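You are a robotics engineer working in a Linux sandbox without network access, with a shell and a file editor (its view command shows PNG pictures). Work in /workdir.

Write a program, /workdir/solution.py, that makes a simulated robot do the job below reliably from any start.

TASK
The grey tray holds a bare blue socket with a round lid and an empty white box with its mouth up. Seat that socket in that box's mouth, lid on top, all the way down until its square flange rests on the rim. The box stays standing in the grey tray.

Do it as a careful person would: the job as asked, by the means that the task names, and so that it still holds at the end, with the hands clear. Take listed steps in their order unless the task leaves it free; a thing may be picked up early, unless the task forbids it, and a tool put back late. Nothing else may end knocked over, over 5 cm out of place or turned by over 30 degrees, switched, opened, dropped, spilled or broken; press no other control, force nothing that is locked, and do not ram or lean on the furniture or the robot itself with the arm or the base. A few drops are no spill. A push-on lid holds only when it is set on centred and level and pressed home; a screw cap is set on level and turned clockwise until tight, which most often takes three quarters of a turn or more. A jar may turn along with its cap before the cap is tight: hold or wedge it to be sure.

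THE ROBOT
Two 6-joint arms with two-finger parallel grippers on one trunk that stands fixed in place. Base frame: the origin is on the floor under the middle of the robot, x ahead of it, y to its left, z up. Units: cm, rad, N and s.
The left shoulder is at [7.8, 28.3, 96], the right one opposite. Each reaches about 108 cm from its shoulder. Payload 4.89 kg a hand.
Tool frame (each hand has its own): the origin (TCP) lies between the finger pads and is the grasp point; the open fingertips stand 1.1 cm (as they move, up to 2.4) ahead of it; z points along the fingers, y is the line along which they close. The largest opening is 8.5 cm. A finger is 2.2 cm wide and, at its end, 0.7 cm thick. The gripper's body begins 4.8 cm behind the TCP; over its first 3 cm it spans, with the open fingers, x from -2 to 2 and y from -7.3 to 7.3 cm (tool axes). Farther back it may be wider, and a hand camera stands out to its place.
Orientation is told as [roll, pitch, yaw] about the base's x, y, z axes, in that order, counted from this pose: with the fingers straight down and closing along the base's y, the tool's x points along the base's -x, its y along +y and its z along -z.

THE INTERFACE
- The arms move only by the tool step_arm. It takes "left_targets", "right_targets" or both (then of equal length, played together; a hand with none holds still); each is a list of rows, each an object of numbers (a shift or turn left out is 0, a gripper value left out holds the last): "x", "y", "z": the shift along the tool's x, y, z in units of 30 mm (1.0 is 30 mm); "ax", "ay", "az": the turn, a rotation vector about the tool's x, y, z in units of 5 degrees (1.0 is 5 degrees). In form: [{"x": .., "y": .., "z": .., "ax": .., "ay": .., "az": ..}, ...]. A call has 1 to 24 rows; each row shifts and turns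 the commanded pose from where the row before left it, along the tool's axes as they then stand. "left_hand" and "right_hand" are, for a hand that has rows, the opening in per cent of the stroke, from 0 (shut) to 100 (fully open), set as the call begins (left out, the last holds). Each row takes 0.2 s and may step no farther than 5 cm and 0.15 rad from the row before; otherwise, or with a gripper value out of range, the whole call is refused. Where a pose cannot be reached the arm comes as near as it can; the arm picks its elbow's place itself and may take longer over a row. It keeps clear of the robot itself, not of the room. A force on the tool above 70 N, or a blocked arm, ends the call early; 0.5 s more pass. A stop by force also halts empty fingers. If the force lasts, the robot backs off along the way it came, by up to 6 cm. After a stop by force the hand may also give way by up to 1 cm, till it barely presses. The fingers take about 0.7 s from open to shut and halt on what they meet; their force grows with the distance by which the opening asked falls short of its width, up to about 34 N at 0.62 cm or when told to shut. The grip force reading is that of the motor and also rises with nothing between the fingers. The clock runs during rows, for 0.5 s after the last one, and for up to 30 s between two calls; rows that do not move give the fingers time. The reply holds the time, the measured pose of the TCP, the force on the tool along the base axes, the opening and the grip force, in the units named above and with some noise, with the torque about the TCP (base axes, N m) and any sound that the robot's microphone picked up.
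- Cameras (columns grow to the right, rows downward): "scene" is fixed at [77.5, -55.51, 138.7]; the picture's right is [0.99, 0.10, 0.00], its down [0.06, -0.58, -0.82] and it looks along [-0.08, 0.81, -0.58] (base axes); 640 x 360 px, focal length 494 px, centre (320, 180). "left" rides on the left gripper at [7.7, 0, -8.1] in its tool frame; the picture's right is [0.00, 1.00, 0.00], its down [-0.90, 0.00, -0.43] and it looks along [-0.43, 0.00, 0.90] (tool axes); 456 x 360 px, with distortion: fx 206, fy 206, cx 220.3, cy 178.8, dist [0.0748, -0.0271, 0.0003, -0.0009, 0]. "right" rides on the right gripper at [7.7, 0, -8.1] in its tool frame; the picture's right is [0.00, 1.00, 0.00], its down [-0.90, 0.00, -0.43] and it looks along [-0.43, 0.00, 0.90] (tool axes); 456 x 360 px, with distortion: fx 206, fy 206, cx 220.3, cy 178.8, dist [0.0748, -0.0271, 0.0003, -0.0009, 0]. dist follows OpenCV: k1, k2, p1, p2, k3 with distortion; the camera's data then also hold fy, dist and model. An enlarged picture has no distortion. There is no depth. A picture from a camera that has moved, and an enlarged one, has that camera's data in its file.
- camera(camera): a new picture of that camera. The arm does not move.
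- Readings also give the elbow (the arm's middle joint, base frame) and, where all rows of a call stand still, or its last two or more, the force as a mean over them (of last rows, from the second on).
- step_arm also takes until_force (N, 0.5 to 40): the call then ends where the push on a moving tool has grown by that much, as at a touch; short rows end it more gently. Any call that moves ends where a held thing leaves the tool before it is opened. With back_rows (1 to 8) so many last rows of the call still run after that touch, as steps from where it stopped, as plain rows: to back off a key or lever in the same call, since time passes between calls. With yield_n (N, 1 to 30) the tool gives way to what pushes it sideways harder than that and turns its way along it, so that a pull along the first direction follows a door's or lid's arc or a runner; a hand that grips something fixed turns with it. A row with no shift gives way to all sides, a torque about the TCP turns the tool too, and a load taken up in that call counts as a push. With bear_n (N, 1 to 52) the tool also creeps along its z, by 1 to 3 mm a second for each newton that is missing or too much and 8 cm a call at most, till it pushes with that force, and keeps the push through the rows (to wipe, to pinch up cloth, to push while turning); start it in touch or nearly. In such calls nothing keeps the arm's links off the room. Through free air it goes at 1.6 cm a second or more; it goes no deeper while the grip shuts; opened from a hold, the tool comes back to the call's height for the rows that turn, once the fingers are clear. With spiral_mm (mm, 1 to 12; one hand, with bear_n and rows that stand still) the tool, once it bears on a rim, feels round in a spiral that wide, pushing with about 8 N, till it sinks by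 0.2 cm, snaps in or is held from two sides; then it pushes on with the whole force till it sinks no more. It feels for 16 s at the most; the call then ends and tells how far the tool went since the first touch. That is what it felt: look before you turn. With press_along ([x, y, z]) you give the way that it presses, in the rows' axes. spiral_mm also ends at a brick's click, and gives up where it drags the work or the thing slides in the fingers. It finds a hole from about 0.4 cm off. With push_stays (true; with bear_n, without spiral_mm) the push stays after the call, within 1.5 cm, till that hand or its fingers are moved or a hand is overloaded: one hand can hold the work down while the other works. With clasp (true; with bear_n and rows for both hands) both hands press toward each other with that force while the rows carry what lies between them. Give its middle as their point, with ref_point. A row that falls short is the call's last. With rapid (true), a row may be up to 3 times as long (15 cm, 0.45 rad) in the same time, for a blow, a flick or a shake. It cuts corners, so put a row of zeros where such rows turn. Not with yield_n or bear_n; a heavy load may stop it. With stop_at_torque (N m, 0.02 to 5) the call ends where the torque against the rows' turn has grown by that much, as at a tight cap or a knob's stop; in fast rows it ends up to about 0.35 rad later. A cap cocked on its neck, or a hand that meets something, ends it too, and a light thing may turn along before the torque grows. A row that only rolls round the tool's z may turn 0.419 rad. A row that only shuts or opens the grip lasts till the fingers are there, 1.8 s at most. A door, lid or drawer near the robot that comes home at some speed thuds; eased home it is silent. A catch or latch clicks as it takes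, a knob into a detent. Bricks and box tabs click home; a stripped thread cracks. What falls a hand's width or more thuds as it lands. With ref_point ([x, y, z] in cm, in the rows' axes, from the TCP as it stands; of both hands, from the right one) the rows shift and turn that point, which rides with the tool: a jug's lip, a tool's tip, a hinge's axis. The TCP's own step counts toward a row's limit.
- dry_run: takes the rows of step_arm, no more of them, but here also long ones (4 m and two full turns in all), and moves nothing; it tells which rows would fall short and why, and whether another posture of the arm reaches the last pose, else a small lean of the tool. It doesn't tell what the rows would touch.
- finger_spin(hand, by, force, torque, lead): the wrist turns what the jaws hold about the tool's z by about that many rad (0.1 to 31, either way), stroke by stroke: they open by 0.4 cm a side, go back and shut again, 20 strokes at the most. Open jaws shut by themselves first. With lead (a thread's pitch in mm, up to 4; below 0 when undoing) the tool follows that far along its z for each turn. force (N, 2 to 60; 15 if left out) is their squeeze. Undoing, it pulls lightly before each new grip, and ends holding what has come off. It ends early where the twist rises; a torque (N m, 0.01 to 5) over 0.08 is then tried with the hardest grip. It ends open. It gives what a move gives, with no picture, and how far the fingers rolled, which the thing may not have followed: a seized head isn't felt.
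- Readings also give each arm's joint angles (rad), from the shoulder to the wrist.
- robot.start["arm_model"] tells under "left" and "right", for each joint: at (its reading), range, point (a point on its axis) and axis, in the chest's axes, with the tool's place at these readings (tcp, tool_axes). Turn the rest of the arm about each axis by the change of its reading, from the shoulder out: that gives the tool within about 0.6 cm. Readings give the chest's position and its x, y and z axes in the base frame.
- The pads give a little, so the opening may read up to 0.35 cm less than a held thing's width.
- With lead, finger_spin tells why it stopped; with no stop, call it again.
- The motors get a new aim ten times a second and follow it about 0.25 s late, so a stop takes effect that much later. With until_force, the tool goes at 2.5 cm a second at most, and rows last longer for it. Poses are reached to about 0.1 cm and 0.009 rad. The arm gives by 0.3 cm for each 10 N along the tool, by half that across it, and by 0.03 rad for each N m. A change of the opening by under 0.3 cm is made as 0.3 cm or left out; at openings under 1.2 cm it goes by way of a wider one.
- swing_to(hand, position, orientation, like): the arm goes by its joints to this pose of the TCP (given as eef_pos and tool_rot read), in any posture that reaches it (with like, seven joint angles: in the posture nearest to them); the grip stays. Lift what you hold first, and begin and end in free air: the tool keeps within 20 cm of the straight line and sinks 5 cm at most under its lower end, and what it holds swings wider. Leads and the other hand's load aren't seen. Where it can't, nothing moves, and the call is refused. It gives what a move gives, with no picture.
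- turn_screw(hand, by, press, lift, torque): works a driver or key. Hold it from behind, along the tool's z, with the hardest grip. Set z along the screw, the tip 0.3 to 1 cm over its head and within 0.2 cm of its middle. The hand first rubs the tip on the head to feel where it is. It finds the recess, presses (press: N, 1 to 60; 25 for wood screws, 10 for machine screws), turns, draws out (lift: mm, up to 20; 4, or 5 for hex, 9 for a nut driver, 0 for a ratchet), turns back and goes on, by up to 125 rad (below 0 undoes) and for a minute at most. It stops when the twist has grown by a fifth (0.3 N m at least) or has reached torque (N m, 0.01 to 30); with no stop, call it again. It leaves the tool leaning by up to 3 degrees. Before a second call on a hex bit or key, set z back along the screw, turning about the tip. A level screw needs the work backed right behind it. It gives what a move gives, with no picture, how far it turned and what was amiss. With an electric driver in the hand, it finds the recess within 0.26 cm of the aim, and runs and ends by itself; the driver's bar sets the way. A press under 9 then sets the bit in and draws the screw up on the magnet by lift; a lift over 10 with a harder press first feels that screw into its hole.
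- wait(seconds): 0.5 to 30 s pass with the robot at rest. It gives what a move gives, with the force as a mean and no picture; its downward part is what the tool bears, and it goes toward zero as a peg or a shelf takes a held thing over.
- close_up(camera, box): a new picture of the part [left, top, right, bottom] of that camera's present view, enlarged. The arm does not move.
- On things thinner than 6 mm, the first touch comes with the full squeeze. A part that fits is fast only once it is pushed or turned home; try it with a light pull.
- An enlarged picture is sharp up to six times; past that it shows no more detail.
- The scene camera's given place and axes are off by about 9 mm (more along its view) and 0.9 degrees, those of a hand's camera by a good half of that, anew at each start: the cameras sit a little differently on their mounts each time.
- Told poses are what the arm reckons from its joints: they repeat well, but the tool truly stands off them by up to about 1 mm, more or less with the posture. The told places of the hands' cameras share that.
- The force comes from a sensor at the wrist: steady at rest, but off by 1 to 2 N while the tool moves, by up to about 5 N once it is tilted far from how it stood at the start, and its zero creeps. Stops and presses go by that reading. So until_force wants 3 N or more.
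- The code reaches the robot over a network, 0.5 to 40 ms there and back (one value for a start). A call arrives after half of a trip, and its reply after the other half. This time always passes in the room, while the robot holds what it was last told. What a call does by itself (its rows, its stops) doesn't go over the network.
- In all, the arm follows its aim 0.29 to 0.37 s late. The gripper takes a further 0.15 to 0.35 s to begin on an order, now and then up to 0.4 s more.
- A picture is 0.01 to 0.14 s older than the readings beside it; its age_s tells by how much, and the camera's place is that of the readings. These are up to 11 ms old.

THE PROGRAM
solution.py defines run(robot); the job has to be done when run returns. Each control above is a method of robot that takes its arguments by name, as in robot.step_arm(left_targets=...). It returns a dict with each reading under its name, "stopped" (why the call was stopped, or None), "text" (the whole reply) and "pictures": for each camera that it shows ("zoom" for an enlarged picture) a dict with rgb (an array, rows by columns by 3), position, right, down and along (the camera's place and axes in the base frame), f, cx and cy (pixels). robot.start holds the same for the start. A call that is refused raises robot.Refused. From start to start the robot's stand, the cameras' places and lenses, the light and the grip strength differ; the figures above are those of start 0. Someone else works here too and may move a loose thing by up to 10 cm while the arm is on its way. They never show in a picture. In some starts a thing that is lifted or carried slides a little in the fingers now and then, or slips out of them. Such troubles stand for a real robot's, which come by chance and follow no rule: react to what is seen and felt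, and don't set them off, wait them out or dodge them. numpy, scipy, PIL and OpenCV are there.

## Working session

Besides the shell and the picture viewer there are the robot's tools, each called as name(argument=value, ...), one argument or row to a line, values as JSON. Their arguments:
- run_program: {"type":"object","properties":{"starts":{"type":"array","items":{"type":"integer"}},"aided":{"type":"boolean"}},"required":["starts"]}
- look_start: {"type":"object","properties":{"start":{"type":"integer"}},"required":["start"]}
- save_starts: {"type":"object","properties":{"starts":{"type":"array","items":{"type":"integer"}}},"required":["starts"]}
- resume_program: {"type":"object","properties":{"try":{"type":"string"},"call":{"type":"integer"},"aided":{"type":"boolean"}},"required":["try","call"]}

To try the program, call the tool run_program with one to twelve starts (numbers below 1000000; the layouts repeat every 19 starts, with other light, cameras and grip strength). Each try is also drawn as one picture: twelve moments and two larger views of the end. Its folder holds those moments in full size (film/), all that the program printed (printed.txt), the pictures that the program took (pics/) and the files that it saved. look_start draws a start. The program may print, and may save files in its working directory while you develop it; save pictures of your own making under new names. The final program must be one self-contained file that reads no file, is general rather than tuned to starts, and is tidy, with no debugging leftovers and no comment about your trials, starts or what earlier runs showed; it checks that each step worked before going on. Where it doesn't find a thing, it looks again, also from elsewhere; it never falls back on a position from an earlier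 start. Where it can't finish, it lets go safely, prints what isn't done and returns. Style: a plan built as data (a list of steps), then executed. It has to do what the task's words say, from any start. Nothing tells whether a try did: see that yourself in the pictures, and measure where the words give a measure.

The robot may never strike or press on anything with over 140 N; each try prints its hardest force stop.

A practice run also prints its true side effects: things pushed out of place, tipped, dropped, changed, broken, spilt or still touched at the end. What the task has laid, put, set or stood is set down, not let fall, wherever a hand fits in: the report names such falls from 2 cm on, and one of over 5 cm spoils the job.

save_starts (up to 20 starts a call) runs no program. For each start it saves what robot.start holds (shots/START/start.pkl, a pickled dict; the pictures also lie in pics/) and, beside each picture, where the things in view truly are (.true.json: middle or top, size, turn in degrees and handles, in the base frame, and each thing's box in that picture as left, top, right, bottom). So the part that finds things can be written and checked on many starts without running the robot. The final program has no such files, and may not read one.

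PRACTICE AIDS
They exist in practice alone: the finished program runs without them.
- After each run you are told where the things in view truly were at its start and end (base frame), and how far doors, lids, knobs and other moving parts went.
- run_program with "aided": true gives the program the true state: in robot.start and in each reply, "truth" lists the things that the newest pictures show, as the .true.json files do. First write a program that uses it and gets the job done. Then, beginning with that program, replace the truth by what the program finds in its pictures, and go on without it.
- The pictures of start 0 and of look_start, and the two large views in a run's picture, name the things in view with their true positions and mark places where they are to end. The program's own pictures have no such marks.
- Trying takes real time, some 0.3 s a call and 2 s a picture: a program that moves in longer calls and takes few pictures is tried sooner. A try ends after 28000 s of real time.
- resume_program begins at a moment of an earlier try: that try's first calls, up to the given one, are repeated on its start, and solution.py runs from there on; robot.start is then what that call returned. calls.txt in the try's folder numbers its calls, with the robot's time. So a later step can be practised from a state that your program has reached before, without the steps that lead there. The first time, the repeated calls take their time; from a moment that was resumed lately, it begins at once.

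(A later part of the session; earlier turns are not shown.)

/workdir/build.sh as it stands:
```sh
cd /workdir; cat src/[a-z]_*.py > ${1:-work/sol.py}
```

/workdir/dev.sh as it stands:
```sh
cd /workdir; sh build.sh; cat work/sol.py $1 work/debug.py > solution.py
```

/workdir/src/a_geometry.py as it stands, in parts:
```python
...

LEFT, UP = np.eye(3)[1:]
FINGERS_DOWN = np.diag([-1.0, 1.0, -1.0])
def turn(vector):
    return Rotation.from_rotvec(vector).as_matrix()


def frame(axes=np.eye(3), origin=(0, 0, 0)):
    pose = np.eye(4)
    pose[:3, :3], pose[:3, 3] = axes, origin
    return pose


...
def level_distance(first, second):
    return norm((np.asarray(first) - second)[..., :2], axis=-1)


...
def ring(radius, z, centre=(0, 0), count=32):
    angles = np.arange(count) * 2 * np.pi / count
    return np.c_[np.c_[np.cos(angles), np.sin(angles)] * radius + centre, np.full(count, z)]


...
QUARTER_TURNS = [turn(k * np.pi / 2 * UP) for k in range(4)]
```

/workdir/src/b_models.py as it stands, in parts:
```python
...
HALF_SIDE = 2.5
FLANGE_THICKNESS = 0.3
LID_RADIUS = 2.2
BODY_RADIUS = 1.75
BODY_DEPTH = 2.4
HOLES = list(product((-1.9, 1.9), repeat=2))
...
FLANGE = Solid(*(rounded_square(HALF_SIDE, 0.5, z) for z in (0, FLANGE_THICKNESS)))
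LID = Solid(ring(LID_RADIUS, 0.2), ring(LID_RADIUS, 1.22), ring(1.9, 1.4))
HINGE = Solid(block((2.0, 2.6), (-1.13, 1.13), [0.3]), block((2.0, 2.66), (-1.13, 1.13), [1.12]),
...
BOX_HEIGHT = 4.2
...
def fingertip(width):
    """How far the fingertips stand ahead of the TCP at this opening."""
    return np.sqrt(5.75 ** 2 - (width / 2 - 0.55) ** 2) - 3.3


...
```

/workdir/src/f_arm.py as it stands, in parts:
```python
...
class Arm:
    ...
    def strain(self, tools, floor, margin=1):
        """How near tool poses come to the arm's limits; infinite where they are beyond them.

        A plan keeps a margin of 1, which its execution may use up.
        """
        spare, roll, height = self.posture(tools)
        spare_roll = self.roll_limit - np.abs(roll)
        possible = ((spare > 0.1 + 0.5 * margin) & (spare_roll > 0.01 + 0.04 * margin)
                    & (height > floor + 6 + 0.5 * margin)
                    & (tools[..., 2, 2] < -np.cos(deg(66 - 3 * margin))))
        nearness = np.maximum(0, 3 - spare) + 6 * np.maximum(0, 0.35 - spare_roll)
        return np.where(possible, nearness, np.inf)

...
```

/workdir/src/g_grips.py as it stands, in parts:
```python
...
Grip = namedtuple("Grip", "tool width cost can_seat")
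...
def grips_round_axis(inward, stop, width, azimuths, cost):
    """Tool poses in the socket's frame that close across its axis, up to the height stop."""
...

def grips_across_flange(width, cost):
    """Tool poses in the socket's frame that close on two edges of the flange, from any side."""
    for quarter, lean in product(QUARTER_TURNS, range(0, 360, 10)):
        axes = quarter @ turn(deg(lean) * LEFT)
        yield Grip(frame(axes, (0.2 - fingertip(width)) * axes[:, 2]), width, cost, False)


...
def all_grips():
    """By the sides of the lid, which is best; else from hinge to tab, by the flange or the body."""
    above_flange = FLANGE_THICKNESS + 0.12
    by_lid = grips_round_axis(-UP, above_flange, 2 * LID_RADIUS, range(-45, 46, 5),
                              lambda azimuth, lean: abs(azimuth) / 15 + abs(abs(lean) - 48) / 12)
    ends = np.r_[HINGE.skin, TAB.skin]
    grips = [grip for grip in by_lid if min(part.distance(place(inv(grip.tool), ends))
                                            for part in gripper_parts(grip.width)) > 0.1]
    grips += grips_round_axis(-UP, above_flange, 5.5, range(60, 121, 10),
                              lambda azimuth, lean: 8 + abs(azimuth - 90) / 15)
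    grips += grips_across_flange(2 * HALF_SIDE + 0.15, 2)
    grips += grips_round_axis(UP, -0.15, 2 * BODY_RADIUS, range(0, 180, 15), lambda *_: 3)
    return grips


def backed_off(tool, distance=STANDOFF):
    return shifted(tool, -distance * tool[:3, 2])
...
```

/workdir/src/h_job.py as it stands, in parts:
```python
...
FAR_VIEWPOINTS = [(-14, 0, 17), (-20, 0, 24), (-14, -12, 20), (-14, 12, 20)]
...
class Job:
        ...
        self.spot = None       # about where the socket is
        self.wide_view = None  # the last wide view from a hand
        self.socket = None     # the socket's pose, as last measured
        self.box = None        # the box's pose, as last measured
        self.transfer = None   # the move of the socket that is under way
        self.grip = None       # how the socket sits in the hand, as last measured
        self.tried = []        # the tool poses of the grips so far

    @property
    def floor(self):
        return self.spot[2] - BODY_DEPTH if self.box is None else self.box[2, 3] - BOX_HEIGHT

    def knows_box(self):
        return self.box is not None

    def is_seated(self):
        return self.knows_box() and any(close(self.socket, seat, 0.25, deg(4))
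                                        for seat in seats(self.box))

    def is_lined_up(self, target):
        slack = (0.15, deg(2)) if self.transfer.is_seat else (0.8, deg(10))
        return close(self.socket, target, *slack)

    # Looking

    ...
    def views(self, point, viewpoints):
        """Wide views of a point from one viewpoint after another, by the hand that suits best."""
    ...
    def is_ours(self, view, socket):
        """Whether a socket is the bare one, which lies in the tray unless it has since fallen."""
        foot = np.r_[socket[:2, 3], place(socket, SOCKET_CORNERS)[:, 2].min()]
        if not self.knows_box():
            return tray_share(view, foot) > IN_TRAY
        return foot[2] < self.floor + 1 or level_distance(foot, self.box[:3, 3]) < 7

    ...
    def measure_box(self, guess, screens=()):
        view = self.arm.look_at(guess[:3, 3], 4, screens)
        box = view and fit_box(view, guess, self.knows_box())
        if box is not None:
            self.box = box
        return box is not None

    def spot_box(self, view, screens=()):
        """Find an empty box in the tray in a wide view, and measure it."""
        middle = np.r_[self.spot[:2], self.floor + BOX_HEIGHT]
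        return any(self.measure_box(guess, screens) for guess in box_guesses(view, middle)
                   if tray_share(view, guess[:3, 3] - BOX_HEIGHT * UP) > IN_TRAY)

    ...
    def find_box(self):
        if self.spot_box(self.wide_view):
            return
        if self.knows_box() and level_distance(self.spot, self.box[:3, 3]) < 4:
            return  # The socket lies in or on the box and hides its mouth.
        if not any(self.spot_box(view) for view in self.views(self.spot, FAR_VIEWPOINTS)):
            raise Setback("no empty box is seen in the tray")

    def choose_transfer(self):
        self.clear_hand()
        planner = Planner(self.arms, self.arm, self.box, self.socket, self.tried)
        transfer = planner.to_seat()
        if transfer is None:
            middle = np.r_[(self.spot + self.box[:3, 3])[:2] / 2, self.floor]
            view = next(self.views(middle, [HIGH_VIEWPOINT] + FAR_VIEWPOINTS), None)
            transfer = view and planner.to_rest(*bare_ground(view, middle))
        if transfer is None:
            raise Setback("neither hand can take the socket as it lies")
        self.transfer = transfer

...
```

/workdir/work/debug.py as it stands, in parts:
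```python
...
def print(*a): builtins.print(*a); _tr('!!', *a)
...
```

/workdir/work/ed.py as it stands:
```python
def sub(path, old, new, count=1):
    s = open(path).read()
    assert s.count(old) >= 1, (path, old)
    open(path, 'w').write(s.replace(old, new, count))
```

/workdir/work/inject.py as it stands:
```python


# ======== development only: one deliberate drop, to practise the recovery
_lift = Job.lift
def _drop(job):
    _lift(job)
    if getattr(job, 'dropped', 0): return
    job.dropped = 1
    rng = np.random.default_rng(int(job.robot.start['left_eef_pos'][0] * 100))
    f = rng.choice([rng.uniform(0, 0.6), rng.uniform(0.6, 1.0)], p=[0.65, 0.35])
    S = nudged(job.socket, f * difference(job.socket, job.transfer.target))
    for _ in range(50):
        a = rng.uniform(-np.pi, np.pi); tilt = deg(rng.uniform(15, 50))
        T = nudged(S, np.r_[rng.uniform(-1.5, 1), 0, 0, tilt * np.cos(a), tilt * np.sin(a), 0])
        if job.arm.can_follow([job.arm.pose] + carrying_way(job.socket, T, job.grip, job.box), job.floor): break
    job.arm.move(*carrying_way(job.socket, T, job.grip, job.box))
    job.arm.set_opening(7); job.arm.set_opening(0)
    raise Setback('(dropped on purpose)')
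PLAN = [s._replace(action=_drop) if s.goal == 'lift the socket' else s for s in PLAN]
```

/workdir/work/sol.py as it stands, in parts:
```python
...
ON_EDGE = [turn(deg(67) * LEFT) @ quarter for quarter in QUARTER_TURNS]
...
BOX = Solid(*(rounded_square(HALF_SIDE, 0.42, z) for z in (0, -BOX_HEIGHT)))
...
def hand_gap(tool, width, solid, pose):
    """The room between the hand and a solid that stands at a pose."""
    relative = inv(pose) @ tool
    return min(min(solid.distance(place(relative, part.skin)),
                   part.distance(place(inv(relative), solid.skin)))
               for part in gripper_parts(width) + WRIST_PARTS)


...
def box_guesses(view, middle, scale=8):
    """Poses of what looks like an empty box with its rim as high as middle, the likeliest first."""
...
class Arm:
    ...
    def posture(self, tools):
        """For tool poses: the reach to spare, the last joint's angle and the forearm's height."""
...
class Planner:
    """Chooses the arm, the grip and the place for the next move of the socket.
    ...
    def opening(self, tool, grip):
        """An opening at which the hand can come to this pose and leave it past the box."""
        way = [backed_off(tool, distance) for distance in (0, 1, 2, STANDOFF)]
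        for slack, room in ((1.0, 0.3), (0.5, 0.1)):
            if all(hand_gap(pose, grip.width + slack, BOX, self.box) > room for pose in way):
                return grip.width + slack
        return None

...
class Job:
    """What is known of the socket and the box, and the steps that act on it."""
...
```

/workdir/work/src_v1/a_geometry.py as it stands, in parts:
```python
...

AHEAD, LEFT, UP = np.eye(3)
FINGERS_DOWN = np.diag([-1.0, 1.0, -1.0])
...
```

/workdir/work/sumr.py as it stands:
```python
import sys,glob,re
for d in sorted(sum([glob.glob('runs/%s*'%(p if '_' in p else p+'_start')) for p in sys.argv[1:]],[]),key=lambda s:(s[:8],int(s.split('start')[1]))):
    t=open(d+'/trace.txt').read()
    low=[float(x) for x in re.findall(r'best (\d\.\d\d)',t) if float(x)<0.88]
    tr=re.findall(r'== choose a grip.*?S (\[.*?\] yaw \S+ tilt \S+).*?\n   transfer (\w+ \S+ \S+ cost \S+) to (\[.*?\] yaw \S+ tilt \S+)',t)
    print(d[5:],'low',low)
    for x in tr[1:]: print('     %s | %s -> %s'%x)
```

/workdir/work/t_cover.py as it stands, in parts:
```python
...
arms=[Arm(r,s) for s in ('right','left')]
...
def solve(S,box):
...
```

```bash
cd /workdir; python3 - <<'EOF'
import sys; sys.path.insert(0,'work')
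from ed import sub
sub('src/g_grips.py', '''def grips_across_flange(width, cost):
    """Tool poses in the socket's frame that close on two edges of the flange, from any side."""
    for quarter, lean in product(QUARTER_TURNS, range(0, 360, 10)):
        axes = quarter @ turn(deg(lean) * LEFT)
        yield Grip(frame(axes, (0.2 - fingertip(width)) * axes[:, 2]), width, cost, False)
''', '''def grips_between_faces(attitudes, middle, width, cost):
    """Tool poses in the socket's frame that close along the y of an attitude, from any side."""
    for attitude, lean in product(attitudes, range(0, 360, 10)):
        axes = attitude @ turn(deg(lean) * LEFT)
        yield Grip(frame(axes, middle + (0.3 - fingertip(width)) * axes[:, 2]), width, cost, False)
''')
sub('src/g_grips.py', '''    grips += grips_across_flange(2 * HALF_SIDE + 0.15, 2)
    grips += grips_round_axis(UP, -0.15, 2 * BODY_RADIUS, range(0, 180, 15), lambda *_: 3)
''', '''    grips += grips_round_axis(UP, -0.15, 2 * BODY_RADIUS, range(0, 180, 15), lambda *_: 3)
    grips += grips_between_faces(QUARTER_TURNS, 0 * UP, 2 * HALF_SIDE + 0.15, 2)
    grips += grips_between_faces([turn(deg(side) * AHEAD) for side in (-90, 90)],
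                                 (LID_HEIGHT - BODY_DEPTH) / 2 * UP, LID_HEIGHT + BODY_DEPTH, 4)
''')
sub('src/g_grips.py', '"""By the sides of the lid, which is best; else from hinge to tab, by the flange or the body."""',
 '"""By the lid\'s sides, which is best; hinge to tab; by the body; by the flange; end to end."""')
sub('src/a_geometry.py', 'LEFT, UP = np.eye(3)[1:]', 'AHEAD, LEFT, UP = np.eye(3)')
sub('src/b_models.py', 'LID_RADIUS = 2.2\n', 'LID_RADIUS = 2.2\nLID_HEIGHT = 1.4\n')
sub('src/b_models.py', 'ring(1.9, 1.4)', 'ring(1.9, LID_HEIGHT)')
sub('src/h_job.py', '''    @property
    def floor(self):
        return self.spot[2] - BODY_DEPTH if self.box is None else self.box[2, 3] - BOX_HEIGHT
''', '''    @property
    def mouth(self):
        """About where the box's mouth is: where it was measured, else round the socket."""
        return self.box[:3, 3] if self.knows_box() else self.spot + (BOX_HEIGHT - BODY_DEPTH) * UP

    @property
    def floor(self):
        return self.mouth[2] - BOX_HEIGHT
''')
sub('src/h_job.py', '''        middle = np.r_[self.spot[:2], self.floor + BOX_HEIGHT]
        return any(self.measure_box(guess, screens) for guess in box_guesses(view, middle)
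''', '''        return any(self.measure_box(guess, screens) for guess in box_guesses(view, self.mouth)
''')
sub('src/h_job.py', 'for view in self.views(self.spot, FAR_VIEWPOINTS)):', 'for view in self.views(self.mouth, FAR_VIEWPOINTS)):')
sub('src/h_job.py', 'level_distance(foot, self.box[:3, 3]) < 7', 'level_distance(foot, self.mouth) < 7')
sub('src/h_job.py', 'level_distance(self.spot, self.box[:3, 3]) < 4', 'level_distance(self.spot, self.mouth) < 4')
sub('src/h_job.py', '(self.spot + self.box[:3, 3])[:2]', '(self.spot + self.mouth)[:2]')
EOF
sh build.sh; (timeout 500 python3 work/t_cover.py edge 150 3 > work/c1.txt &  timeout 500 python3 work/t_cover.py edge 30 1 -far -v > work/c2.txt; wait); grep 'FAIL\|LOOP\|fail\|w3.8' work/c1.txt; cat work/c2.txt
```

```text
(98, 5.4) [ 2.1 -5.4] axis 17 hinge up -0.0 yaw 17 gap 0.1 ['l w3.8 -39/37->-26/37 tilt67', 'r w5.2 -150/7->90/60 tilt0', 'r w4.4 -0/48->-0/48 tilt0'] 1.5s
(98, 0.4) [ 0.9 -5. ] axis 127 hinge up 0.9 yaw 127 gap 0.1 ['FAIL'] 1.2s
(98, 5.4) [ 2.4 -6.4] axis -46 hinge up -0.0 yaw -46 gap 1.1 ['FAIL'] 0.7s
edge fail 2 of 150 [  0 101  48   1]
(93, 10.4) [4.9 4.9] axis 4 hinge up 0.0 yaw 4 gap 0.9 ['l w5.2 4/23->-0/23 tilt67', 'r w5.5 -144/14->-10/56 tilt0'] 1.1s
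(98, 0.4) [6.5 2.4] axis -68 hinge up 0.0 yaw -68 gap 1.4 ['FAIL'] 0.7s
(98, 5.4) [6.  1.6] axis 14 hinge up 0.9 yaw 14 gap 0.6 ['FAIL'] 0.7s
(93, 10.4) [ 4.8 -6.5] axis -71 hinge up -0.9 yaw -71 gap 2.0 ['l w5.2 -71/43->-75/43 tilt67', 'l w4.4 105/19->-90/48 tilt0'] 0.8s
(98, 0.4) [5.6 0.8] axis -107 hinge up -0.0 yaw -107 gap 0.2 ['FAIL'] 0.7s
(98, 5.4) [9.9 5.2] axis -79 hinge up -0.0 yaw -79 gap 5.2 ['FAIL'] 0.7s
(93, 10.4) [ 7.2 -9.2] axis 81 hinge up -0.0 yaw 81 gap 5.5 ['r w3.8 25/37->19/37 tilt67', 'r w5.5 -69/14->80/56 tilt0'] 0.8s
(98, 0.4) [  7.1 -12.6] axis -122 hinge up -0.0 yaw -122 gap 8.6 ['r w5.2 58/57->-120/10 tilt0', 'r w4.4 -40/48->-10/48 tilt0'] 0.7s
(98, 5.4) [ 8.7 -2.1] axis 44 hinge up 0.0 yaw 44 gap 3.5 ['FAIL'] 0.7s
(93, 10.4) [ 7.2 -5.4] axis 150 hinge up -0.0 yaw 150 gap 3.6 ['l w5.5 -30/35->-90/32 tilt0'] 0.0s
(98, 0.4) [7.8 2.9] axis -158 hinge up -0.9 yaw -158 gap 3.0 ['FAIL'] 0.7s
(98, 5.4) [ 9.  -4.3] axis 33 hinge up 0.0 yaw 33 gap 4.3 ['FAIL'] 0.7s
(93, 10.4) [  8.5 -11.9] axis 4 hinge up -0.0 yaw 4 gap 8.7 ['r w5.2 4/43->-30/43 tilt67', 'r w5.5 150/11->-0/56 tilt0'] 0.7s
(98, 0.4) [  8.7 -11. ] axis 115 hinge up -0.9 yaw 115 gap 8.2 ['FAIL'] 0.7s
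(98, 5.4) [  5.1 -13.3] axis 109 hinge up 0.9 yaw 109 gap 9.1 ['r w3.8 53/37->49/37 tilt67', 'r w4.4 -22/21->70/56 tilt0'] 0.8s
(93, 10.4) [ 9.3 -5.1] axis 128 hinge up 0.9 yaw 128 gap 5.1 ['l w4.4 -54/51->5/16 tilt0'] 0.0s
(98, 0.4) [  5.7 -10.5] axis 79 hinge up -0.0 yaw 79 gap 6.1 ['r w3.8 36/30->17/30 tilt67', 'r w5.5 -84/14->80/56 tilt0'] 0.8s
(98, 5.4) [8.8 5.2] axis 50 hinge up 0.0 yaw 50 gap 4.2 ['FAIL'] 0.7s
(93, 10.4) [ 9.4 -6.1] axis -126 hinge up -0.9 yaw -126 gap 5.4 ['l w4.4 -8/32->-55/56 tilt0'] 0.0s
(98, 0.4) [ 9.3 -1.1] axis 151 hinge up 0.0 yaw 151 gap 4.4 ['FAIL'] 0.7s
(98, 5.4) [  8.6 -10.6] axis -92 hinge up 0.0 yaw -92 gap 7.5 ['FAIL'] 0.7s
(93, 10.4) [  9.  -11.5] axis 119 hinge up -0.0 yaw 119 gap 9.1 ['l w5.5 -57/51->-10/16 tilt0'] 0.0s
(98, 0.4) [ 5.9 -0.5] axis -45 hinge up -0.9 yaw -45 gap 0.7 ['FAIL'] 0.7s
(98, 5.4) [ 4.  -9.5] axis -116 hinge up 0.9 yaw -116 gap 4.5 ['r w5.2 64/57->60/57 tilt67', 'r w4.4 60/11->-0/56 tilt0'] 0.8s
(93, 10.4) [ 7.9 -5.9] axis -43 hinge up -0.9 yaw -43 gap 3.7 ['l w5.2 -43/43->-60/43 tilt67', 'r w4.4 131/19->-5/48 tilt0'] 0.7s
(98, 0.4) [7.8 2. ] axis 132 hinge up 0.9 yaw 132 gap 2.7 ['FAIL'] 0.8s
(98, 5.4) [5.2 5.9] axis -57 hinge up 0.0 yaw -57 gap 1.6 ['l w5.2 -57/53->-60/53 tilt67', 'r w5.5 120/11->-0/56 tilt0'] 0.7s
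(93, 10.4) [  5.5 -13.5] axis -92 hinge up 0.9 yaw -92 gap 8.5 ['r w4.4 30/24->-65/56 tilt0', 'r w4.4 70/48->70/48 tilt0'] 0.8s
(98, 0.4) [  8.2 -12.3] axis -87 hinge up 0.0 yaw -87 gap 8.6 ['FAIL'] 0.7s
(98, 5.4) [ 6.5 -1. ] axis -45 hinge up 0.0 yaw -45 gap 1.3 ['FAIL'] 0.8s
edge fail 15 of 30 [ 0 19 11]
```

```bash
cd /workdir; cat > work/t_why.py <<'EOF'
from t_cover import *
print(arms[0].span,arms[0].wrist_length,arms[0].hand_length,arms[0].offset)
box=frame(origin=(98,5.4,82.5))
for l in ON_EDGE:
  for yaw in range(-180,180,1):
    ax=turn(deg(yaw)*UP)@l
    if abs(np.degrees(np.arctan2(ax[1,0],ax[0,0]))-27.2)<.5 and ax[1,2]<-.5:
        S=frame(ax,(100.37,-1.2,80.52)); print(ax[:,2],ax[:,0],solve(S,box))
        P=Planner(arms,arms[0],box,S,[])
        for j,a in enumerate(arms):
            ks=np.nonzero(np.isfinite(P.taking_costs[j]))[0]
            for k in ks:
                g=P.grips[k]; T=S@g.tool; z=T[:3,2]
                print(a.side,g.width,'%.0f/%.0f'%(np.degrees(np.arctan2(z[1],z[0])),np.degrees(np.arccos(-z[2]))),np.array(a.posture(T)),P.opening(T,g),'%.2f'%hand_gap(T,g.width+.5,BOX,box))
EOF
python3 work/t_why.py
```

```text
81.7038898566165 10.000831563066807 24.207037390732133 13.405928536237115
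[ 0.4 -0.8  0.4] [ 0.9  0.5 -0. ] ['FAIL']
right 5.5 23/28 [ 0.7  1.2 98.9] 6.5 2.49
right 5.5 23/28 [ 0.7 -2.  98.9] 6.5 2.51
left 3.5 -63/41 [ 1.4  2.3 94.9] None -0.89
left 3.5 -63/41 [ 1.4 -0.8 94.9] None -0.88
left 5.15 -63/43 [ 0.9  2.4 94.7] None 0.04
left 5.15 -63/53 [ 2.   2.4 90.2] None -0.47
left 5.15 -63/43 [ 0.9 -0.8 94.7] None 0.04
left 3.8 -20/30 [ 1.   0.8 98. ] None -1.12
left 3.8 -20/30 [ 1.  -2.3 98. ] None -1.12
```

```bash
cd /workdir; sed -i 's/spare > 0.1 + 0.5 \* margin/spare > 0.1 + 0.3 * margin/' src/f_arm.py; sh build.sh; python3 work/t_why.py | head -3; sh dev.sh work/inject.py
```

```text
81.7038898566165 10.000831563066807 24.207037390732133 13.405928536237115
[ 0.4 -0.8  0.4] [ 0.9  0.5 -0. ] ['FAIL']
right 5.5 23/28 [ 0.7  1.2 98.9] 6.5 2.49
```

run_program(
  starts=[48,50,53,55,58,59],
)

```text
start 48: the program ran to its end; ended at 206 s after 129 calls; force stops 0; side effects: none; picture: runs/015_start48/film.png
truly, at the start (base frame, cm): lidded socket middle [98.1, -6.6, 80.1], turned -90.0 degrees; socket box mouth top [98.0, 5.4, 80.1], turned -90.0 degrees
truly, at the end (base frame, cm): lidded socket middle [98.1, 5.5, 81.9], turned -89.0 degrees; socket box mouth top [98.0, 5.4, 80.1], turned -89.0 degrees
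truly, parts that move: socket lid turns from 0 (shut) to 115 (open) degrees: -0 at the start, -0 to -0 on the way, -0 at the end; gasket carton front flap turns from -90 (shut) to 8 (open) degrees: 8 at the start, 8 to 8 on the way, 8 at the end; gasket carton right flap turns from -90 (shut) to 0 (open) degrees: 0 at the start, 0 to 0 on the way, 0 at the end; socket lid turns from 0 (shut) to 115 (open) degrees: -0 at the start, -0 to -0 on the way, -0 at the end; socket lid turns from 0 (shut) to 115 (open) degrees: -0 at the start, -0 to -0 on the way, -0 at the end; socket lid turns from 0 (shut) to 115 (open) degrees: -0 at the start, -0 to -0 on the way, -0 at the end; socket lid turns from 0 (shut) to 115 (open) degrees: -0 at the start, -0 to -0 on the way, -0 at the end; socket lid turns from 0 (shut) to 115 (open) degrees: -0 at the start, -0 to -0 on the way, -0 at the end
lift the socket: (dropped on purpose)
check the seat: the socket is not seated yet
check the seat: the socket is not seated yet
The socket is seated in the box.

start 50: the program ran to its end; ended at 86 s after 57 calls; force stops 0; side effects: none; picture: runs/015_start50/film.png
truly, at the start (base frame, cm): lidded socket middle [98.1, -6.6, 80.1], turned -90.0 degrees; socket box mouth top [98.0, 5.4, 80.1], turned -90.0 degrees; socket lid middle [97.9, -6.6, 81.8], turned to -0.0 degrees (shut 0.0, open 115.0); grey parts tray middle [95.0, -0.6, 78.7], turned -90.0 degrees; cable gland middle [91.1, 7.2, 79.2], turned 125.0 degrees
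truly, at the end (base frame, cm): lidded socket middle [98.1, 5.3, 81.9], turned 180.0 degrees; socket box mouth top [98.0, 5.4, 80.1], turned -90.0 degrees
truly, parts that move: socket lid turns from 0 (shut) to 115 (open) degrees: -0 at the start, -0 to -0 on the way, -0 at the end; gasket carton front flap turns from -90 (shut) to 8 (open) degrees: 8 at the start, 8 to 8 on the way, 8 at the end; gasket carton right flap turns from -90 (shut) to 0 (open) degrees: 0 at the start, 0 to 0 on the way, 0 at the end; socket lid turns from 0 (shut) to 115 (open) degrees: -0 at the start, -0 to -0 on the way, -0 at the end; socket lid turns from 0 (shut) to 115 (open) degrees: -0 at the start, -0 to -0 on the way, -0 at the end; socket lid turns from 0 (shut) to 115 (open) degrees: -0 at the start, -0 to -0 on the way, -0 at the end; socket lid turns from 0 (shut) to 115 (open) degrees: -0 at the start, -0 to -0 on the way, -0 at the end; socket lid turns from 0 (shut) to 115 (open) degrees: -0 at the start, -0 to -0 on the way, -0 at the end
lift the socket: (dropped on purpose)
The socket is seated in the box.

start 53: the program ran to its end; ended at 138 s after 90 calls; force stops 0; side effects: none; picture: runs/015_start53/film.png
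truly, at the start (base frame, cm): lidded socket middle [98.1, -6.6, 80.1], turned -90.0 degrees; socket box mouth top [98.0, 5.4, 80.1], turned -90.0 degrees; socket lid middle [97.9, -6.6, 81.8], turned to -0.0 degrees (shut 0.0, open 115.0)
truly, at the end (base frame, cm): lidded socket middle [98.0, 7.9, 81.9], turned -10.0 degrees; socket box mouth top [98.0, 7.8, 80.1], turned -100.0 degrees
truly, parts that move: socket lid turns from 0 (shut) to 115 (open) degrees: -0 at the start, -0 to -0 on the way, -0 at the end; gasket carton front flap turns from -90 (shut) to 8 (open) degrees: 8 at the start, 8 to 8 on the way, 8 at the end; gasket carton right flap turns from -90 (shut) to 0 (open) degrees: 0 at the start, 0 to 0 on the way, 0 at the end; socket lid turns from 0 (shut) to 115 (open) degrees: -0 at the start, -0 to -0 on the way, -0 at the end; socket lid turns from 0 (shut) to 115 (open) degrees: -0 at the start, -0 to -0 on the way, -0 at the end; socket lid turns from 0 (shut) to 115 (open) degrees: -0 at the start, -0 to -0 on the way, -0 at the end; socket lid turns from 0 (shut) to 115 (open) degrees: -0 at the start, -0 to -0 on the way, -0 at the end; socket lid turns from 0 (shut) to 115 (open) degrees: -0 at the start, -0 to -0 on the way, -0 at the end
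lift the socket: (dropped on purpose)
check the seat: the socket is not seated yet
The socket is seated in the box.

start 55: the program ran to its end; ended at 157 s after 103 calls; force stops 0; side effects: none; picture: runs/015_start55/film.png
truly, at the start (base frame, cm): lidded socket middle [98.1, -6.6, 80.1], turned -90.0 degrees; socket box mouth top [98.0, 5.4, 80.1], turned -90.0 degrees; cable gland middle [91.1, 7.2, 79.2], turned 125.0 degrees
truly, at the end (base frame, cm): lidded socket middle [98.0, 5.4, 81.9], turned 0.0 degrees; socket box mouth top [98.0, 5.4, 80.1], turned -90.0 degrees
truly, parts that move: socket lid turns from 0 (shut) to 115 (open) degrees: -0 at the start, -0 to -0 on the way, -0 at the end; gasket carton front flap turns from -90 (shut) to 8 (open) degrees: 8 at the start, 8 to 8 on the way, 8 at the end; gasket carton right flap turns from -90 (shut) to 0 (open) degrees: 0 at the start, 0 to 0 on the way, 0 at the end; socket lid turns from 0 (shut) to 115 (open) degrees: -0 at the start, -0 to -0 on the way, -0 at the end; socket lid turns from 0 (shut) to 115 (open) degrees: -0 at the start, -0 to -0 on the way, -0 at the end; socket lid turns from 0 (shut) to 115 (open) degrees: -0 at the start, -0 to -0 on the way, -0 at the end; socket lid turns from 0 (shut) to 115 (open) degrees: -0 at the start, -0 to -0 on the way, -0 at the end; socket lid turns from 0 (shut) to 115 (open) degrees: -0 at the start, -0 to -0 on the way, -0 at the end
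lift the socket: (dropped on purpose)
check the seat: the socket is not seated yet
The socket is seated in the box.

start 58: the program ran to its end; ended at 259 s after 177 calls; force stops 0; side effects: none; picture: runs/015_start58/film.png
truly, at the start (base frame, cm): lidded socket middle [98.1, -11.6, 80.1], turned -90.0 degrees; socket box mouth top [98.0, 0.4, 80.1], turned -90.0 degrees
truly, at the end (base frame, cm): lidded socket middle [97.9, 2.6, 81.9], turned 3.0 degrees; socket box mouth top [97.9, 2.6, 80.1], turned -88.0 degrees
truly, parts that move: socket lid turns from 0 (shut) to 115 (open) degrees: -0 at the start, -0 to -0 on the way, -0 at the end; gasket carton right flap turns from -90 (shut) to 0 (open) degrees: 0 at the start, 0 to 0 on the way, 0 at the end; gasket carton front flap turns from -90 (shut) to 8 (open) degrees: 8 at the start, 8 to 8 on the way, 8 at the end; socket lid turns from 0 (shut) to 115 (open) degrees: -0 at the start, -0 to -0 on the way, -0 at the end; socket lid turns from 0 (shut) to 115 (open) degrees: -0 at the start, -0 to -0 on the way, -0 at the end; socket lid turns from 0 (shut) to 115 (open) degrees: -0 at the start, -0 to -0 on the way, -0 at the end; socket lid turns from 0 (shut) to 115 (open) degrees: -0 at the start, -0 to -0 on the way, -0 at the end; gasket carton back flap turns from -90 (shut) to 0 (open) degrees: -1.6 at the start, -1.6 to -1.6 on the way, -1.6 at the end
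approach the socket: the socket is no longer where it was
lift the socket: the right hand's move ended early (stopped in row 6 (right hand): the held thing left the tool; the commanded pose is now the measured one)
approach the socket: the socket is no longer where it was
lift the socket: (dropped on purpose)
check the seat: the socket is not seated yet
The socket is seated in the box.

start 59: the program ran to its end; ended at 86 s after 62 calls; force stops 0; side effects: none; picture: runs/015_start59/film.png
truly, at the start (base frame, cm): lidded socket middle [98.1, -6.6, 80.1], turned -90.0 degrees; socket box mouth top [98.0, 5.4, 80.1], turned -90.0 degrees; cable gland middle [91.1, 7.2, 79.2], turned 125.0 degrees
truly, at the end (base frame, cm): lidded socket middle [97.9, 5.4, 81.9], turned 90.0 degrees; socket box mouth top [98.0, 5.4, 80.1], turned -90.0 degrees
truly, parts that move: socket lid turns from 0 (shut) to 115 (open) degrees: -0 at the start, -0 to -0 on the way, -0 at the end; gasket carton front flap turns from -90 (shut) to 8 (open) degrees: 8 at the start, 8 to 8 on the way, 8 at the end; gasket carton right flap turns from -90 (shut) to 0 (open) degrees: 0 at the start, 0 to 0 on the way, 0 at the end; socket lid turns from 0 (shut) to 115 (open) degrees: -0 at the start, -0 to -0 on the way, -0 at the end; socket lid turns from 0 (shut) to 115 (open) degrees: -0 at the start, -0 to -0 on the way, -0 at the end; socket lid turns from 0 (shut) to 115 (open) degrees: -0 at the start, -0 to -0 on the way, -0 at the end; socket lid turns from 0 (shut) to 115 (open) degrees: -0 at the start, -0 to -0 on the way, -0 at the end; socket lid turns from 0 (shut) to 115 (open) degrees: -0 at the start, -0 to -0 on the way, -0 at the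 end
lift the socket: (dropped on purpose)
The socket is seated in the box.
```

```bash
cd /workdir; python3 work/sumr.py 015; for s in 53 58; do echo; echo start $s; grep '^==\|^!!\|stopped\|transfer' runs/015_start$s/trace.txt | cut -c1-190; done
```

```text
015_start48 low [0.87, 0.86, 0.83, 0.82, 0.84, 0.85]
     [101.24   0.04  80.15] yaw 116.4 tilt 163.5 | right 3.5 4.0 cost 3.0 -> [ 84.6  -21.23  79.7 ] yaw 105.0 tilt 180.0
     [ 84.71 -21.17  79.29] yaw 104.6 tilt 178.4 | right 3.5 4.5 cost 3.0 -> [79.29 -6.07 80.83] yaw -75.0 tilt 82.0
     [79.74 -6.78 80.24] yaw -76.1 tilt 66.8 | right 4.4 5.4 cost 0.0 -> [97.9   5.47 82.48] yaw 0.7 tilt 0.0
015_start50 low [0.86]
     [90.37 -1.19 80.63] yaw -20.1 tilt 66.7 | right 4.4 5.4 cost 1.7 -> [98.04  5.34 82.58] yaw -90.1 tilt 0.0
015_start53 low [0.87, 0.83, 0.81, 0.82, 0.78]
     [96.32  1.9  79.63] yaw -5.5 tilt 179.1 | right 3.5 4.0 cost 3.0 -> [ 81.67 -19.46  80.82] yaw 120.0 tilt 82.0
     [ 81.86 -19.7   80.08] yaw 118.8 tilt 65.9 | right 4.4 5.4 cost 1.3 -> [98.08  7.73 82.47] yaw 79.9 tilt 0.0
015_start55 low [0.77, 0.84, 0.83, 0.77]
     [100.58  -1.23  80.4 ] yaw 13.7 tilt 67.0 | right 3.5 4.0 cost 3.0 -> [ 85.27 -21.66  80.6 ] yaw 30.0 tilt 67.0
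     [ 85.22 -21.83  80.03] yaw 31.0 tilt 66.6 | right 4.4 5.4 cost 1.7 -> [97.97  5.42 82.43] yaw 90.1 tilt 0.0
015_start58 low [0.86, 0.54, 0.86, 0.67, 0.7, 0.8, 0.84, 0.86, 0.87, 0.76]
     [98.1  -8.68 80.59] yaw 0.5 tilt 0.3 | right 4.4 5.4 cost 0.7 -> [98.03  0.3  82.36] yaw -0.1 tilt 0.0
     [97.78 -2.36 80.61] yaw 10.1 tilt 128.6 | left 3.5 4.5 cost 3.0 -> [79.05 -3.46 80.65] yaw -0.0 tilt 82.0
     [97.88 -2.4  80.7 ] yaw 9.7 tilt 129.1 | left 3.5 4.5 cost 3.0 -> [85.66 23.53 80.67] yaw -0.0 tilt 82.0
     [96.4  -2.84 79.77] yaw -8.6 tilt 178.1 | right 3.5 4.5 cost 3.0 -> [85.45 22.86 80.7 ] yaw 150.0 tilt 82.0
     [85.31 22.7  80.09] yaw 149.5 tilt 68.0 | left 5.5 6.5 cost 8.0 -> [97.74  2.53 82.4 ] yaw 92.4 tilt 0.0
015_start59 low [0.84]
     [92.   -1.44 80.51] yaw 18.3 tilt 66.4 | right 4.4 5.4 cost 0.0 -> [98.01  5.41 82.47] yaw 179.9 tilt 0.0

start 53
== find the tray (0.0s) S None B None
== find the socket (1.2s) S [98.04 -6.68 80.6 ] yaw 0.1 tilt 0.6 B None
== find the box (0.4s) S [98.04 -6.68 80.6 ] yaw 0.1 tilt 0.6 B [98.    5.33 82.49] yaw -0.1 tilt 0.0
== choose a grip (0.6s) S [98.04 -6.68 80.6 ] yaw 0.1 tilt 0.6 B [98.    5.33 82.49] yaw -0.1 tilt 0.0
   transfer right 4.4 5.4 cost 0.0 to [98.    5.33 82.49] yaw -0.1 tilt 0.0 [array([ 8.42, -2.95, 92.08]), array([ 2.63, -2.85, 94.28])] z [ 0.75  0.01 -0.67] [ 0.74 -0.   -0.67]
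== approach the socket (0.1s) S [98.04 -6.69 80.67] yaw -0.0 tilt 0.3 B [98.    5.33 82.49] yaw -0.1 tilt 0.0
== reach round the socket (0.0s) S [98.04 -6.69 80.67] yaw -0.0 tilt 0.3 B [98.    5.33 82.49] yaw -0.1 tilt 0.0
== grip the socket (0.0s) S [98.04 -6.69 80.67] yaw -0.0 tilt 0.3 B [98.    5.33 82.49] yaw -0.1 tilt 0.0
== lift the socket (0.2s) S [98.07 -6.72 85.33] yaw -0.1 tilt 0.0 B [98.    5.33 82.49] yaw -0.1 tilt 0.0
!! lift the socket: (dropped on purpose)
== find the socket (1.1s) S [96.32  1.9  79.63] yaw -5.5 tilt 179.1 B [98.    5.33 82.49] yaw -0.1 tilt 0.0
== find the box (0.4s) S [96.32  1.9  79.63] yaw -5.5 tilt 179.1 B [98.03  7.67 82.48] yaw -10.1 tilt 0.0
== choose a grip (1.3s) S [96.32  1.9  79.63] yaw -5.5 tilt 179.1 B [98.03  7.67 82.48] yaw -10.1 tilt 0.0
   transfer right 3.5 4.0 cost 3.0 to [ 81.67 -19.46  80.82] yaw 120.0 tilt 82.0 [array([ 5.37, -2.83, 88.05]), array([  5.98,  -2.32, 104.19])] z [ 0.82 -0.08 -0.57] [-0.33  0.58 -0.74]
== approach the socket (0.7s) S [96.34  1.87 79.74] yaw -5.5 tilt 177.7 B [98.03  7.67 82.48] yaw -10.1 tilt 0.0
== reach round the socket (0.0s) S [96.34  1.87 79.74] yaw -5.5 tilt 177.7 B [98.03  7.67 82.48] yaw -10.1 tilt 0.0
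== grip the socket (0.0s) S [96.34  1.87 79.74] yaw -5.5 tilt 177.7 B [98.03  7.67 82.48] yaw -10.1 tilt 0.0
== lift the socket (1.3s) S [96.34  1.84 84.4 ] yaw -5.6 tilt 179.6 B [98.03  7.67 82.48] yaw -10.1 tilt 0.0
== check the box (0.0s) S [96.34  1.84 84.4 ] yaw -5.6 tilt 179.6 B [98.03  7.67 82.48] yaw -10.1 tilt 0.0
== carry the socket (0.6s) S [ 81.71 -19.36  85.64] yaw 119.8 tilt 82.8 B [98.03  7.67 82.48] yaw -10.1 tilt 0.0
   49 step_arm right 2 {'until_force': 4} t 73.6 [82.95, -21.82, 81.26] w 3.61 F [1.2, 0.4, 0.5] stopped in row 2 (right hand): the force on the tool changed by as much as was asked; the com
== lower the socket (0.6s) S [ 81.6  -19.49  80.59] yaw 120.2 tilt 81.4 B [98.03  7.67 82.48] yaw -10.1 tilt 0.0
== let go (0.0s) S [ 81.6  -19.49  80.59] yaw 120.2 tilt 81.4 B [98.03  7.67 82.48] yaw -10.1 tilt 0.0
== check the seat (1.0s) S [ 81.86 -19.7   80.08] yaw 118.8 tilt 65.9 B [98.03  7.67 82.48] yaw -10.1 tilt 0.0
!! check the seat: the socket is not seated yet
== find the box (0.4s) S [ 81.86 -19.7   80.08] yaw 118.8 tilt 65.9 B [98.08  7.73 82.47] yaw -10.1 tilt 0.0
== choose a grip (0.1s) S [ 81.86 -19.7   80.08] yaw 118.8 tilt 65.9 B [98.08  7.73 82.47] yaw -10.1 tilt 0.0
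   transfer right 4.4 5.4 cost 1.3 to [98.08  7.73 82.47] yaw 79.9 tilt 0.0 [array([ 18.23,   1.3 , 103.57]), array([ 0.68,  2.39, 92.51])] z [ 0.22 -0.08 -0.97] [ 0.28  0.78 -0.56]
== approach the socket (0.1s) S [ 81.77 -19.66  80.28] yaw 119.5 tilt 66.6 B [98.08  7.73 82.47] yaw -10.1 tilt 0.0
== reach round the socket (0.0s) S [ 81.77 -19.66  80.28] yaw 119.5 tilt 66.6 B [98.08  7.73 82.47] yaw -10.1 tilt 0.0
== grip the socket (0.0s) S [ 81.77 -19.66  80.28] yaw 119.5 tilt 66.6 B [98.08  7.73 82.47] yaw -10.1 tilt 0.0
== lift the socket (0.1s) S [ 81.8  -19.71  85.29] yaw 119.8 tilt 66.7 B [98.08  7.73 82.47] yaw -10.1 tilt 0.0
== check the box (0.4s) S [95.51  0.31 85.34] yaw 79.8 tilt 0.3 B [98.1   7.75 82.46] yaw -10.1 tilt 0.0
== carry the socket (0.1s) S [98.11  7.66 85.31] yaw 79.9 tilt 0.4 B [98.1   7.75 82.46] yaw -10.1 tilt 0.0
   80 step_arm right 3 {'until_force': 4} t 119.4 [97.64, 6.67, 85.08] w 4.36 F [2.0, 0.5, 1.8] stopped in row 3 (right hand): the force on the tool changed by as much as was asked; the comm
== lower the socket (0.0s) S [98.09  7.79 82.48] yaw 79.9 tilt 0.2 B [98.1   7.75 82.46] yaw -10.1 tilt 0.0
== let go (0.0s) S [98.09  7.79 82.48] yaw 79.9 tilt 0.2 B [98.1   7.75 82.46] yaw -10.1 tilt 0.0
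== check the seat (0.5s) S [98.05  7.72 82.42] yaw 79.8 tilt 0.3 B [98.1   7.75 82.46] yaw -10.1 tilt 0.0
== withdraw the hand (0.0s) S [98.05  7.72 82.42] yaw 79.8 tilt 0.3 B [98.1   7.75 82.46] yaw -10.1 tilt 0.0
!! The socket is seated in the box.

start 58
== find the tray (0.0s) S None B None
== find the socket (1.2s) S [ 97.97 -11.73  80.51] yaw 0.1 tilt 0.6 B None
== find the box (0.4s) S [ 97.97 -11.73  80.51] yaw 0.1 tilt 0.6 B [97.96  0.3  82.36] yaw -0.1 tilt 0.0
== choose a grip (0.6s) S [ 97.97 -11.73  80.51] yaw 0.1 tilt 0.6 B [97.96  0.3  82.36] yaw -0.1 tilt 0.0
   transfer right 4.4 5.4 cost 1.0 to [97.96  0.3  82.36] yaw -0.1 tilt 0.0 [array([ 8.39, -2.76, 92.43]), array([ 2.71, -2.65, 94.73])] z [ 0.72 -0.19 -0.67] [ 0.72 -0.19 -0.67]
== approach the socket (0.5s) S [ 97.97 -11.73  80.51] yaw 0.1 tilt 0.6 B [97.96  0.3  82.36] yaw -0.1 tilt 0.0
!! approach the socket: the socket is no longer where it was
== find the socket (0.5s) S [98.1  -8.68 80.59] yaw 0.5 tilt 0.3 B [97.96  0.3  82.36] yaw -0.1 tilt 0.0
== find the box (0.3s) S [98.1  -8.68 80.59] yaw 0.5 tilt 0.3 B [98.03  0.3  82.36] yaw -0.1 tilt 0.0
== choose a grip (0.0s) S [98.1  -8.68 80.59] yaw 0.5 tilt 0.3 B [98.03  0.3  82.36] yaw -0.1 tilt 0.0
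   transfer right 4.4 5.4 cost 0.7 to [98.03  0.3  82.36] yaw -0.1 tilt 0.0 [array([ 7.73, -2.82, 92.57]), array([ 3.57, -2.73, 94.46])] z [ 0.73 -0.12 -0.67] [ 0.73 -0.13 -0.67]
== approach the socket (0.1s) S [98.08 -8.68 80.6 ] yaw 0.5 tilt 0.4 B [98.03  0.3  82.36] yaw -0.1 tilt 0.0
== reach round the socket (0.0s) S [98.08 -8.68 80.6 ] yaw 0.5 tilt 0.4 B [98.03  0.3  82.36] yaw -0.1 tilt 0.0
== grip the socket (0.0s) S [98.08 -8.68 80.6 ] yaw 0.5 tilt 0.4 B [98.03  0.3  82.36] yaw -0.1 tilt 0.0
   31 step_arm right 6 {} t 36.9 [97.3, -8.54, 87.89] w 2.15 F [1.0, -0.6, -2.3] stopped in row 6 (right hand): the held thing left the tool; the commanded pose is now the measured one
== lift the socket (0.1s) S [98.08 -8.68 80.62] yaw 0.5 tilt 0.3 B [98.03  0.3  82.36] yaw -0.1 tilt 0.0
!! lift the socket: the right hand's move ended early (stopped in row 6 (right hand): the held thing left the tool; the commanded pose is now the measured one)
== find the socket (12.5s) S [97.78 -2.36 80.61] yaw 10.1 tilt 128.6 B [98.03  0.3  82.36] yaw -0.1 tilt 0.0
== find the box (0.4s) S [97.78 -2.36 80.61] yaw 10.1 tilt 128.6 B [97.82  2.44 82.37] yaw 2.4 tilt 0.0
== choose a grip (1.4s) S [97.78 -2.36 80.61] yaw 10.1 tilt 128.6 B [97.82  2.44 82.37] yaw 2.4 tilt 0.0
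   transfer left 3.5 4.5 cost 3.0 to [79.05 -3.46 80.65] yaw -0.0 tilt 82.0 [array([ 1.48, -0.96, 99.22]), array([  3.94,  -0.98, 103.09])] z [ 0.41 -0.27 -0.87] [ 0.25  0.43 -0.87]
== approach the socket (1.3s) S [97.78 -2.36 80.61] yaw 10.1 tilt 128.6 B [97.82  2.44 82.37] yaw 2.4 tilt 0.0
!! approach the socket: the socket is no longer where it was
== find the socket (10.4s) S [97.88 -2.4  80.7 ] yaw 9.7 tilt 129.1 B [97.82  2.44 82.37] yaw 2.4 tilt 0.0
== find the box (0.3s) S [97.88 -2.4  80.7 ] yaw 9.7 tilt 129.1 B [97.94  2.46 82.4 ] yaw 2.3 tilt 0.0
== choose a grip (1.3s) S [97.88 -2.4  80.7 ] yaw 9.7 tilt 129.1 B [97.94  2.46 82.4 ] yaw 2.3 tilt 0.0
   transfer left 3.5 4.5 cost 3.0 to [85.66 23.53 80.67] yaw -0.0 tilt 82.0 [array([ 1.38,  2.18, 99.31]), array([ 12.86,   1.79, 101.24])] z [ 0.41 -0.28 -0.87] [ 0.25  0.43 -0.87]
== approach the socket (0.6s) S [97.94 -2.29 80.8 ] yaw 10.4 tilt 128.9 B [97.94  2.46 82.4 ] yaw 2.3 tilt 0.0
== reach round the socket (0.0s) S [97.94 -2.29 80.8 ] yaw 10.4 tilt 128.9 B [97.94  2.46 82.4 ] yaw 2.3 tilt 0.0
== grip the socket (0.0s) S [97.94 -2.29 80.8 ] yaw 10.4 tilt 128.9 B [97.94  2.46 82.4 ] yaw 2.3 tilt 0.0
== lift the socket (1.2s) S [97.93 -3.02 86.3 ] yaw 8.9 tilt 135.1 B [97.94  2.46 82.4 ] yaw 2.3 tilt 0.0
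!! lift the socket: (dropped on purpose)
== find the socket (1.0s) S [96.4  -2.84 79.77] yaw -8.6 tilt 178.1 B [97.94  2.46 82.4 ] yaw 2.3 tilt 0.0
== find the box (0.3s) S [96.4  -2.84 79.77] yaw -8.6 tilt 178.1 B [98.    2.57 82.42] yaw 2.2 tilt 0.0
== choose a grip (1.3s) S [96.4  -2.84 79.77] yaw -8.6 tilt 178.1 B [98.    2.57 82.42] yaw 2.2 tilt 0.0
   transfer right 3.5 4.5 cost 3.0 to [85.45 22.86 80.7 ] yaw 150.0 tilt 82.0 [array([ 2.68,  1.92, 93.25]), array([ 5.4 , -0.47, 93.54])] z [ 0.1   0.82 -0.56] [ 0.33  0.58 -0.74]
== approach the socket (0.7s) S [96.24 -2.84 79.66] yaw -8.5 tilt 177.9 B [98.    2.57 82.42] yaw 2.2 tilt 0.0
== reach round the socket (0.0s) S [96.24 -2.84 79.66] yaw -8.5 tilt 177.9 B [98.    2.57 82.42] yaw 2.2 tilt 0.0
== grip the socket (0.0s) S [96.24 -2.84 79.66] yaw -8.5 tilt 177.9 B [98.    2.57 82.42] yaw 2.2 tilt 0.0
== lift the socket (1.3s) S [96.23 -2.87 84.25] yaw -8.4 tilt 179.0 B [98.    2.57 82.42] yaw 2.2 tilt 0.0
== check the box (0.0s) S [96.23 -2.87 84.25] yaw -8.4 tilt 179.0 B [98.    2.57 82.42] yaw 2.2 tilt 0.0
== carry the socket (0.7s) S [85.55 22.84 85.44] yaw 148.9 tilt 82.1 B [98.    2.57 82.42] yaw 2.2 tilt 0.0
   136 step_arm right 3 {'until_force': 4} t 201.9 [84.2, 20.68, 80.87] w 3.57 F [-0.3, -1.2, 1.7] stopped in row 3 (right hand): the force on the tool changed by as much as was asked; the c
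== lower the socket (0.6s) S [85.44 22.84 80.42] yaw 150.0 tilt 81.8 B [98.    2.57 82.42] yaw 2.2 tilt 0.0
== let go (0.0s) S [85.44 22.84 80.42] yaw 150.0 tilt 81.8 B [98.    2.57 82.42] yaw 2.2 tilt 0.0
== check the seat (1.0s) S [85.31 22.7  80.09] yaw 149.5 tilt 68.0 B [98.    2.57 82.42] yaw 2.2 tilt 0.0
!! check the seat: the socket is not seated yet
== find the box (0.3s) S [85.31 22.7  80.09] yaw 149.5 tilt 68.0 B [97.74  2.53 82.4 ] yaw 2.4 tilt 0.0
== choose a grip (0.0s) S [85.31 22.7  80.09] yaw 149.5 tilt 68.0 B [97.74  2.53 82.4 ] yaw 2.4 tilt 0.0
   transfer left 5.5 6.5 cost 8.0 to [97.74  2.53 82.4 ] yaw 92.4 tilt 0.0 [array([  7.99,  -2.11, 106.61]), array([ 7.  , -2.91, 90.32])] z [-0.11 -0.18 -0.98] [ 0.83  0.03 -0.56]
== approach the socket (0.1s) S [85.39 22.79 80.38] yaw 149.2 tilt 68.0 B [97.74  2.53 82.4 ] yaw 2.4 tilt 0.0
== reach round the socket (0.0s) S [85.39 22.79 80.38] yaw 149.2 tilt 68.0 B [97.74  2.53 82.4 ] yaw 2.4 tilt 0.0
== grip the socket (0.0s) S [85.39 22.79 80.38] yaw 149.2 tilt 68.0 B [97.74  2.53 82.4 ] yaw 2.4 tilt 0.0
== lift the socket (0.2s) S [85.33 22.83 85.1 ] yaw 149.9 tilt 64.2 B [97.74  2.53 82.4 ] yaw 2.4 tilt 0.0
== check the box (0.9s) S [89.75  2.27 85.36] yaw 92.4 tilt 0.3 B [97.99  2.58 82.44] yaw 2.2 tilt 0.0
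== carry the socket (0.1s) S [97.96  2.61 85.31] yaw 92.4 tilt 0.3 B [97.99  2.58 82.44] yaw 2.2 tilt 0.0
   167 step_arm left 12 {'until_force': 4} t 245.5 [97.15, 2.49, 85.23] w 5.37 F [-0.5, -0.1, 5.6] stopped in row 12 (left hand): the force on the tool changed by as much as was asked; the c
== lower the socket (0.1s) S [98.02  2.57 82.58] yaw 92.4 tilt 0.1 B [97.99  2.58 82.44] yaw 2.2 tilt 0.0
== let go (0.0s) S [98.02  2.57 82.58] yaw 92.4 tilt 0.1 B [97.99  2.58 82.44] yaw 2.2 tilt 0.0
== check the seat (0.4s) S [98.03  2.5  82.52] yaw 92.5 tilt 0.0 B [97.99  2.58 82.44] yaw 2.2 tilt 0.0
== withdraw the hand (0.0s) S [98.03  2.5  82.52] yaw 92.5 tilt 0.0 B [97.99  2.58 82.44] yaw 2.2 tilt 0.0
!! The socket is seated in the box.
```

```bash
cd /workdir; cat work/inject.py > work/inject2.py; cat >> work/inject2.py <<'EOF'
_init = Job.__init__
def _init2(job, robot):
    _init(job, robot)
    for _ in range(1 + int(robot.start['left_eef_pos'][0] * 100) % 2): next(job.lookouts)
Job.__init__ = _init2
EOF
sh dev.sh work/inject2.py
```

```text
(no output)
```

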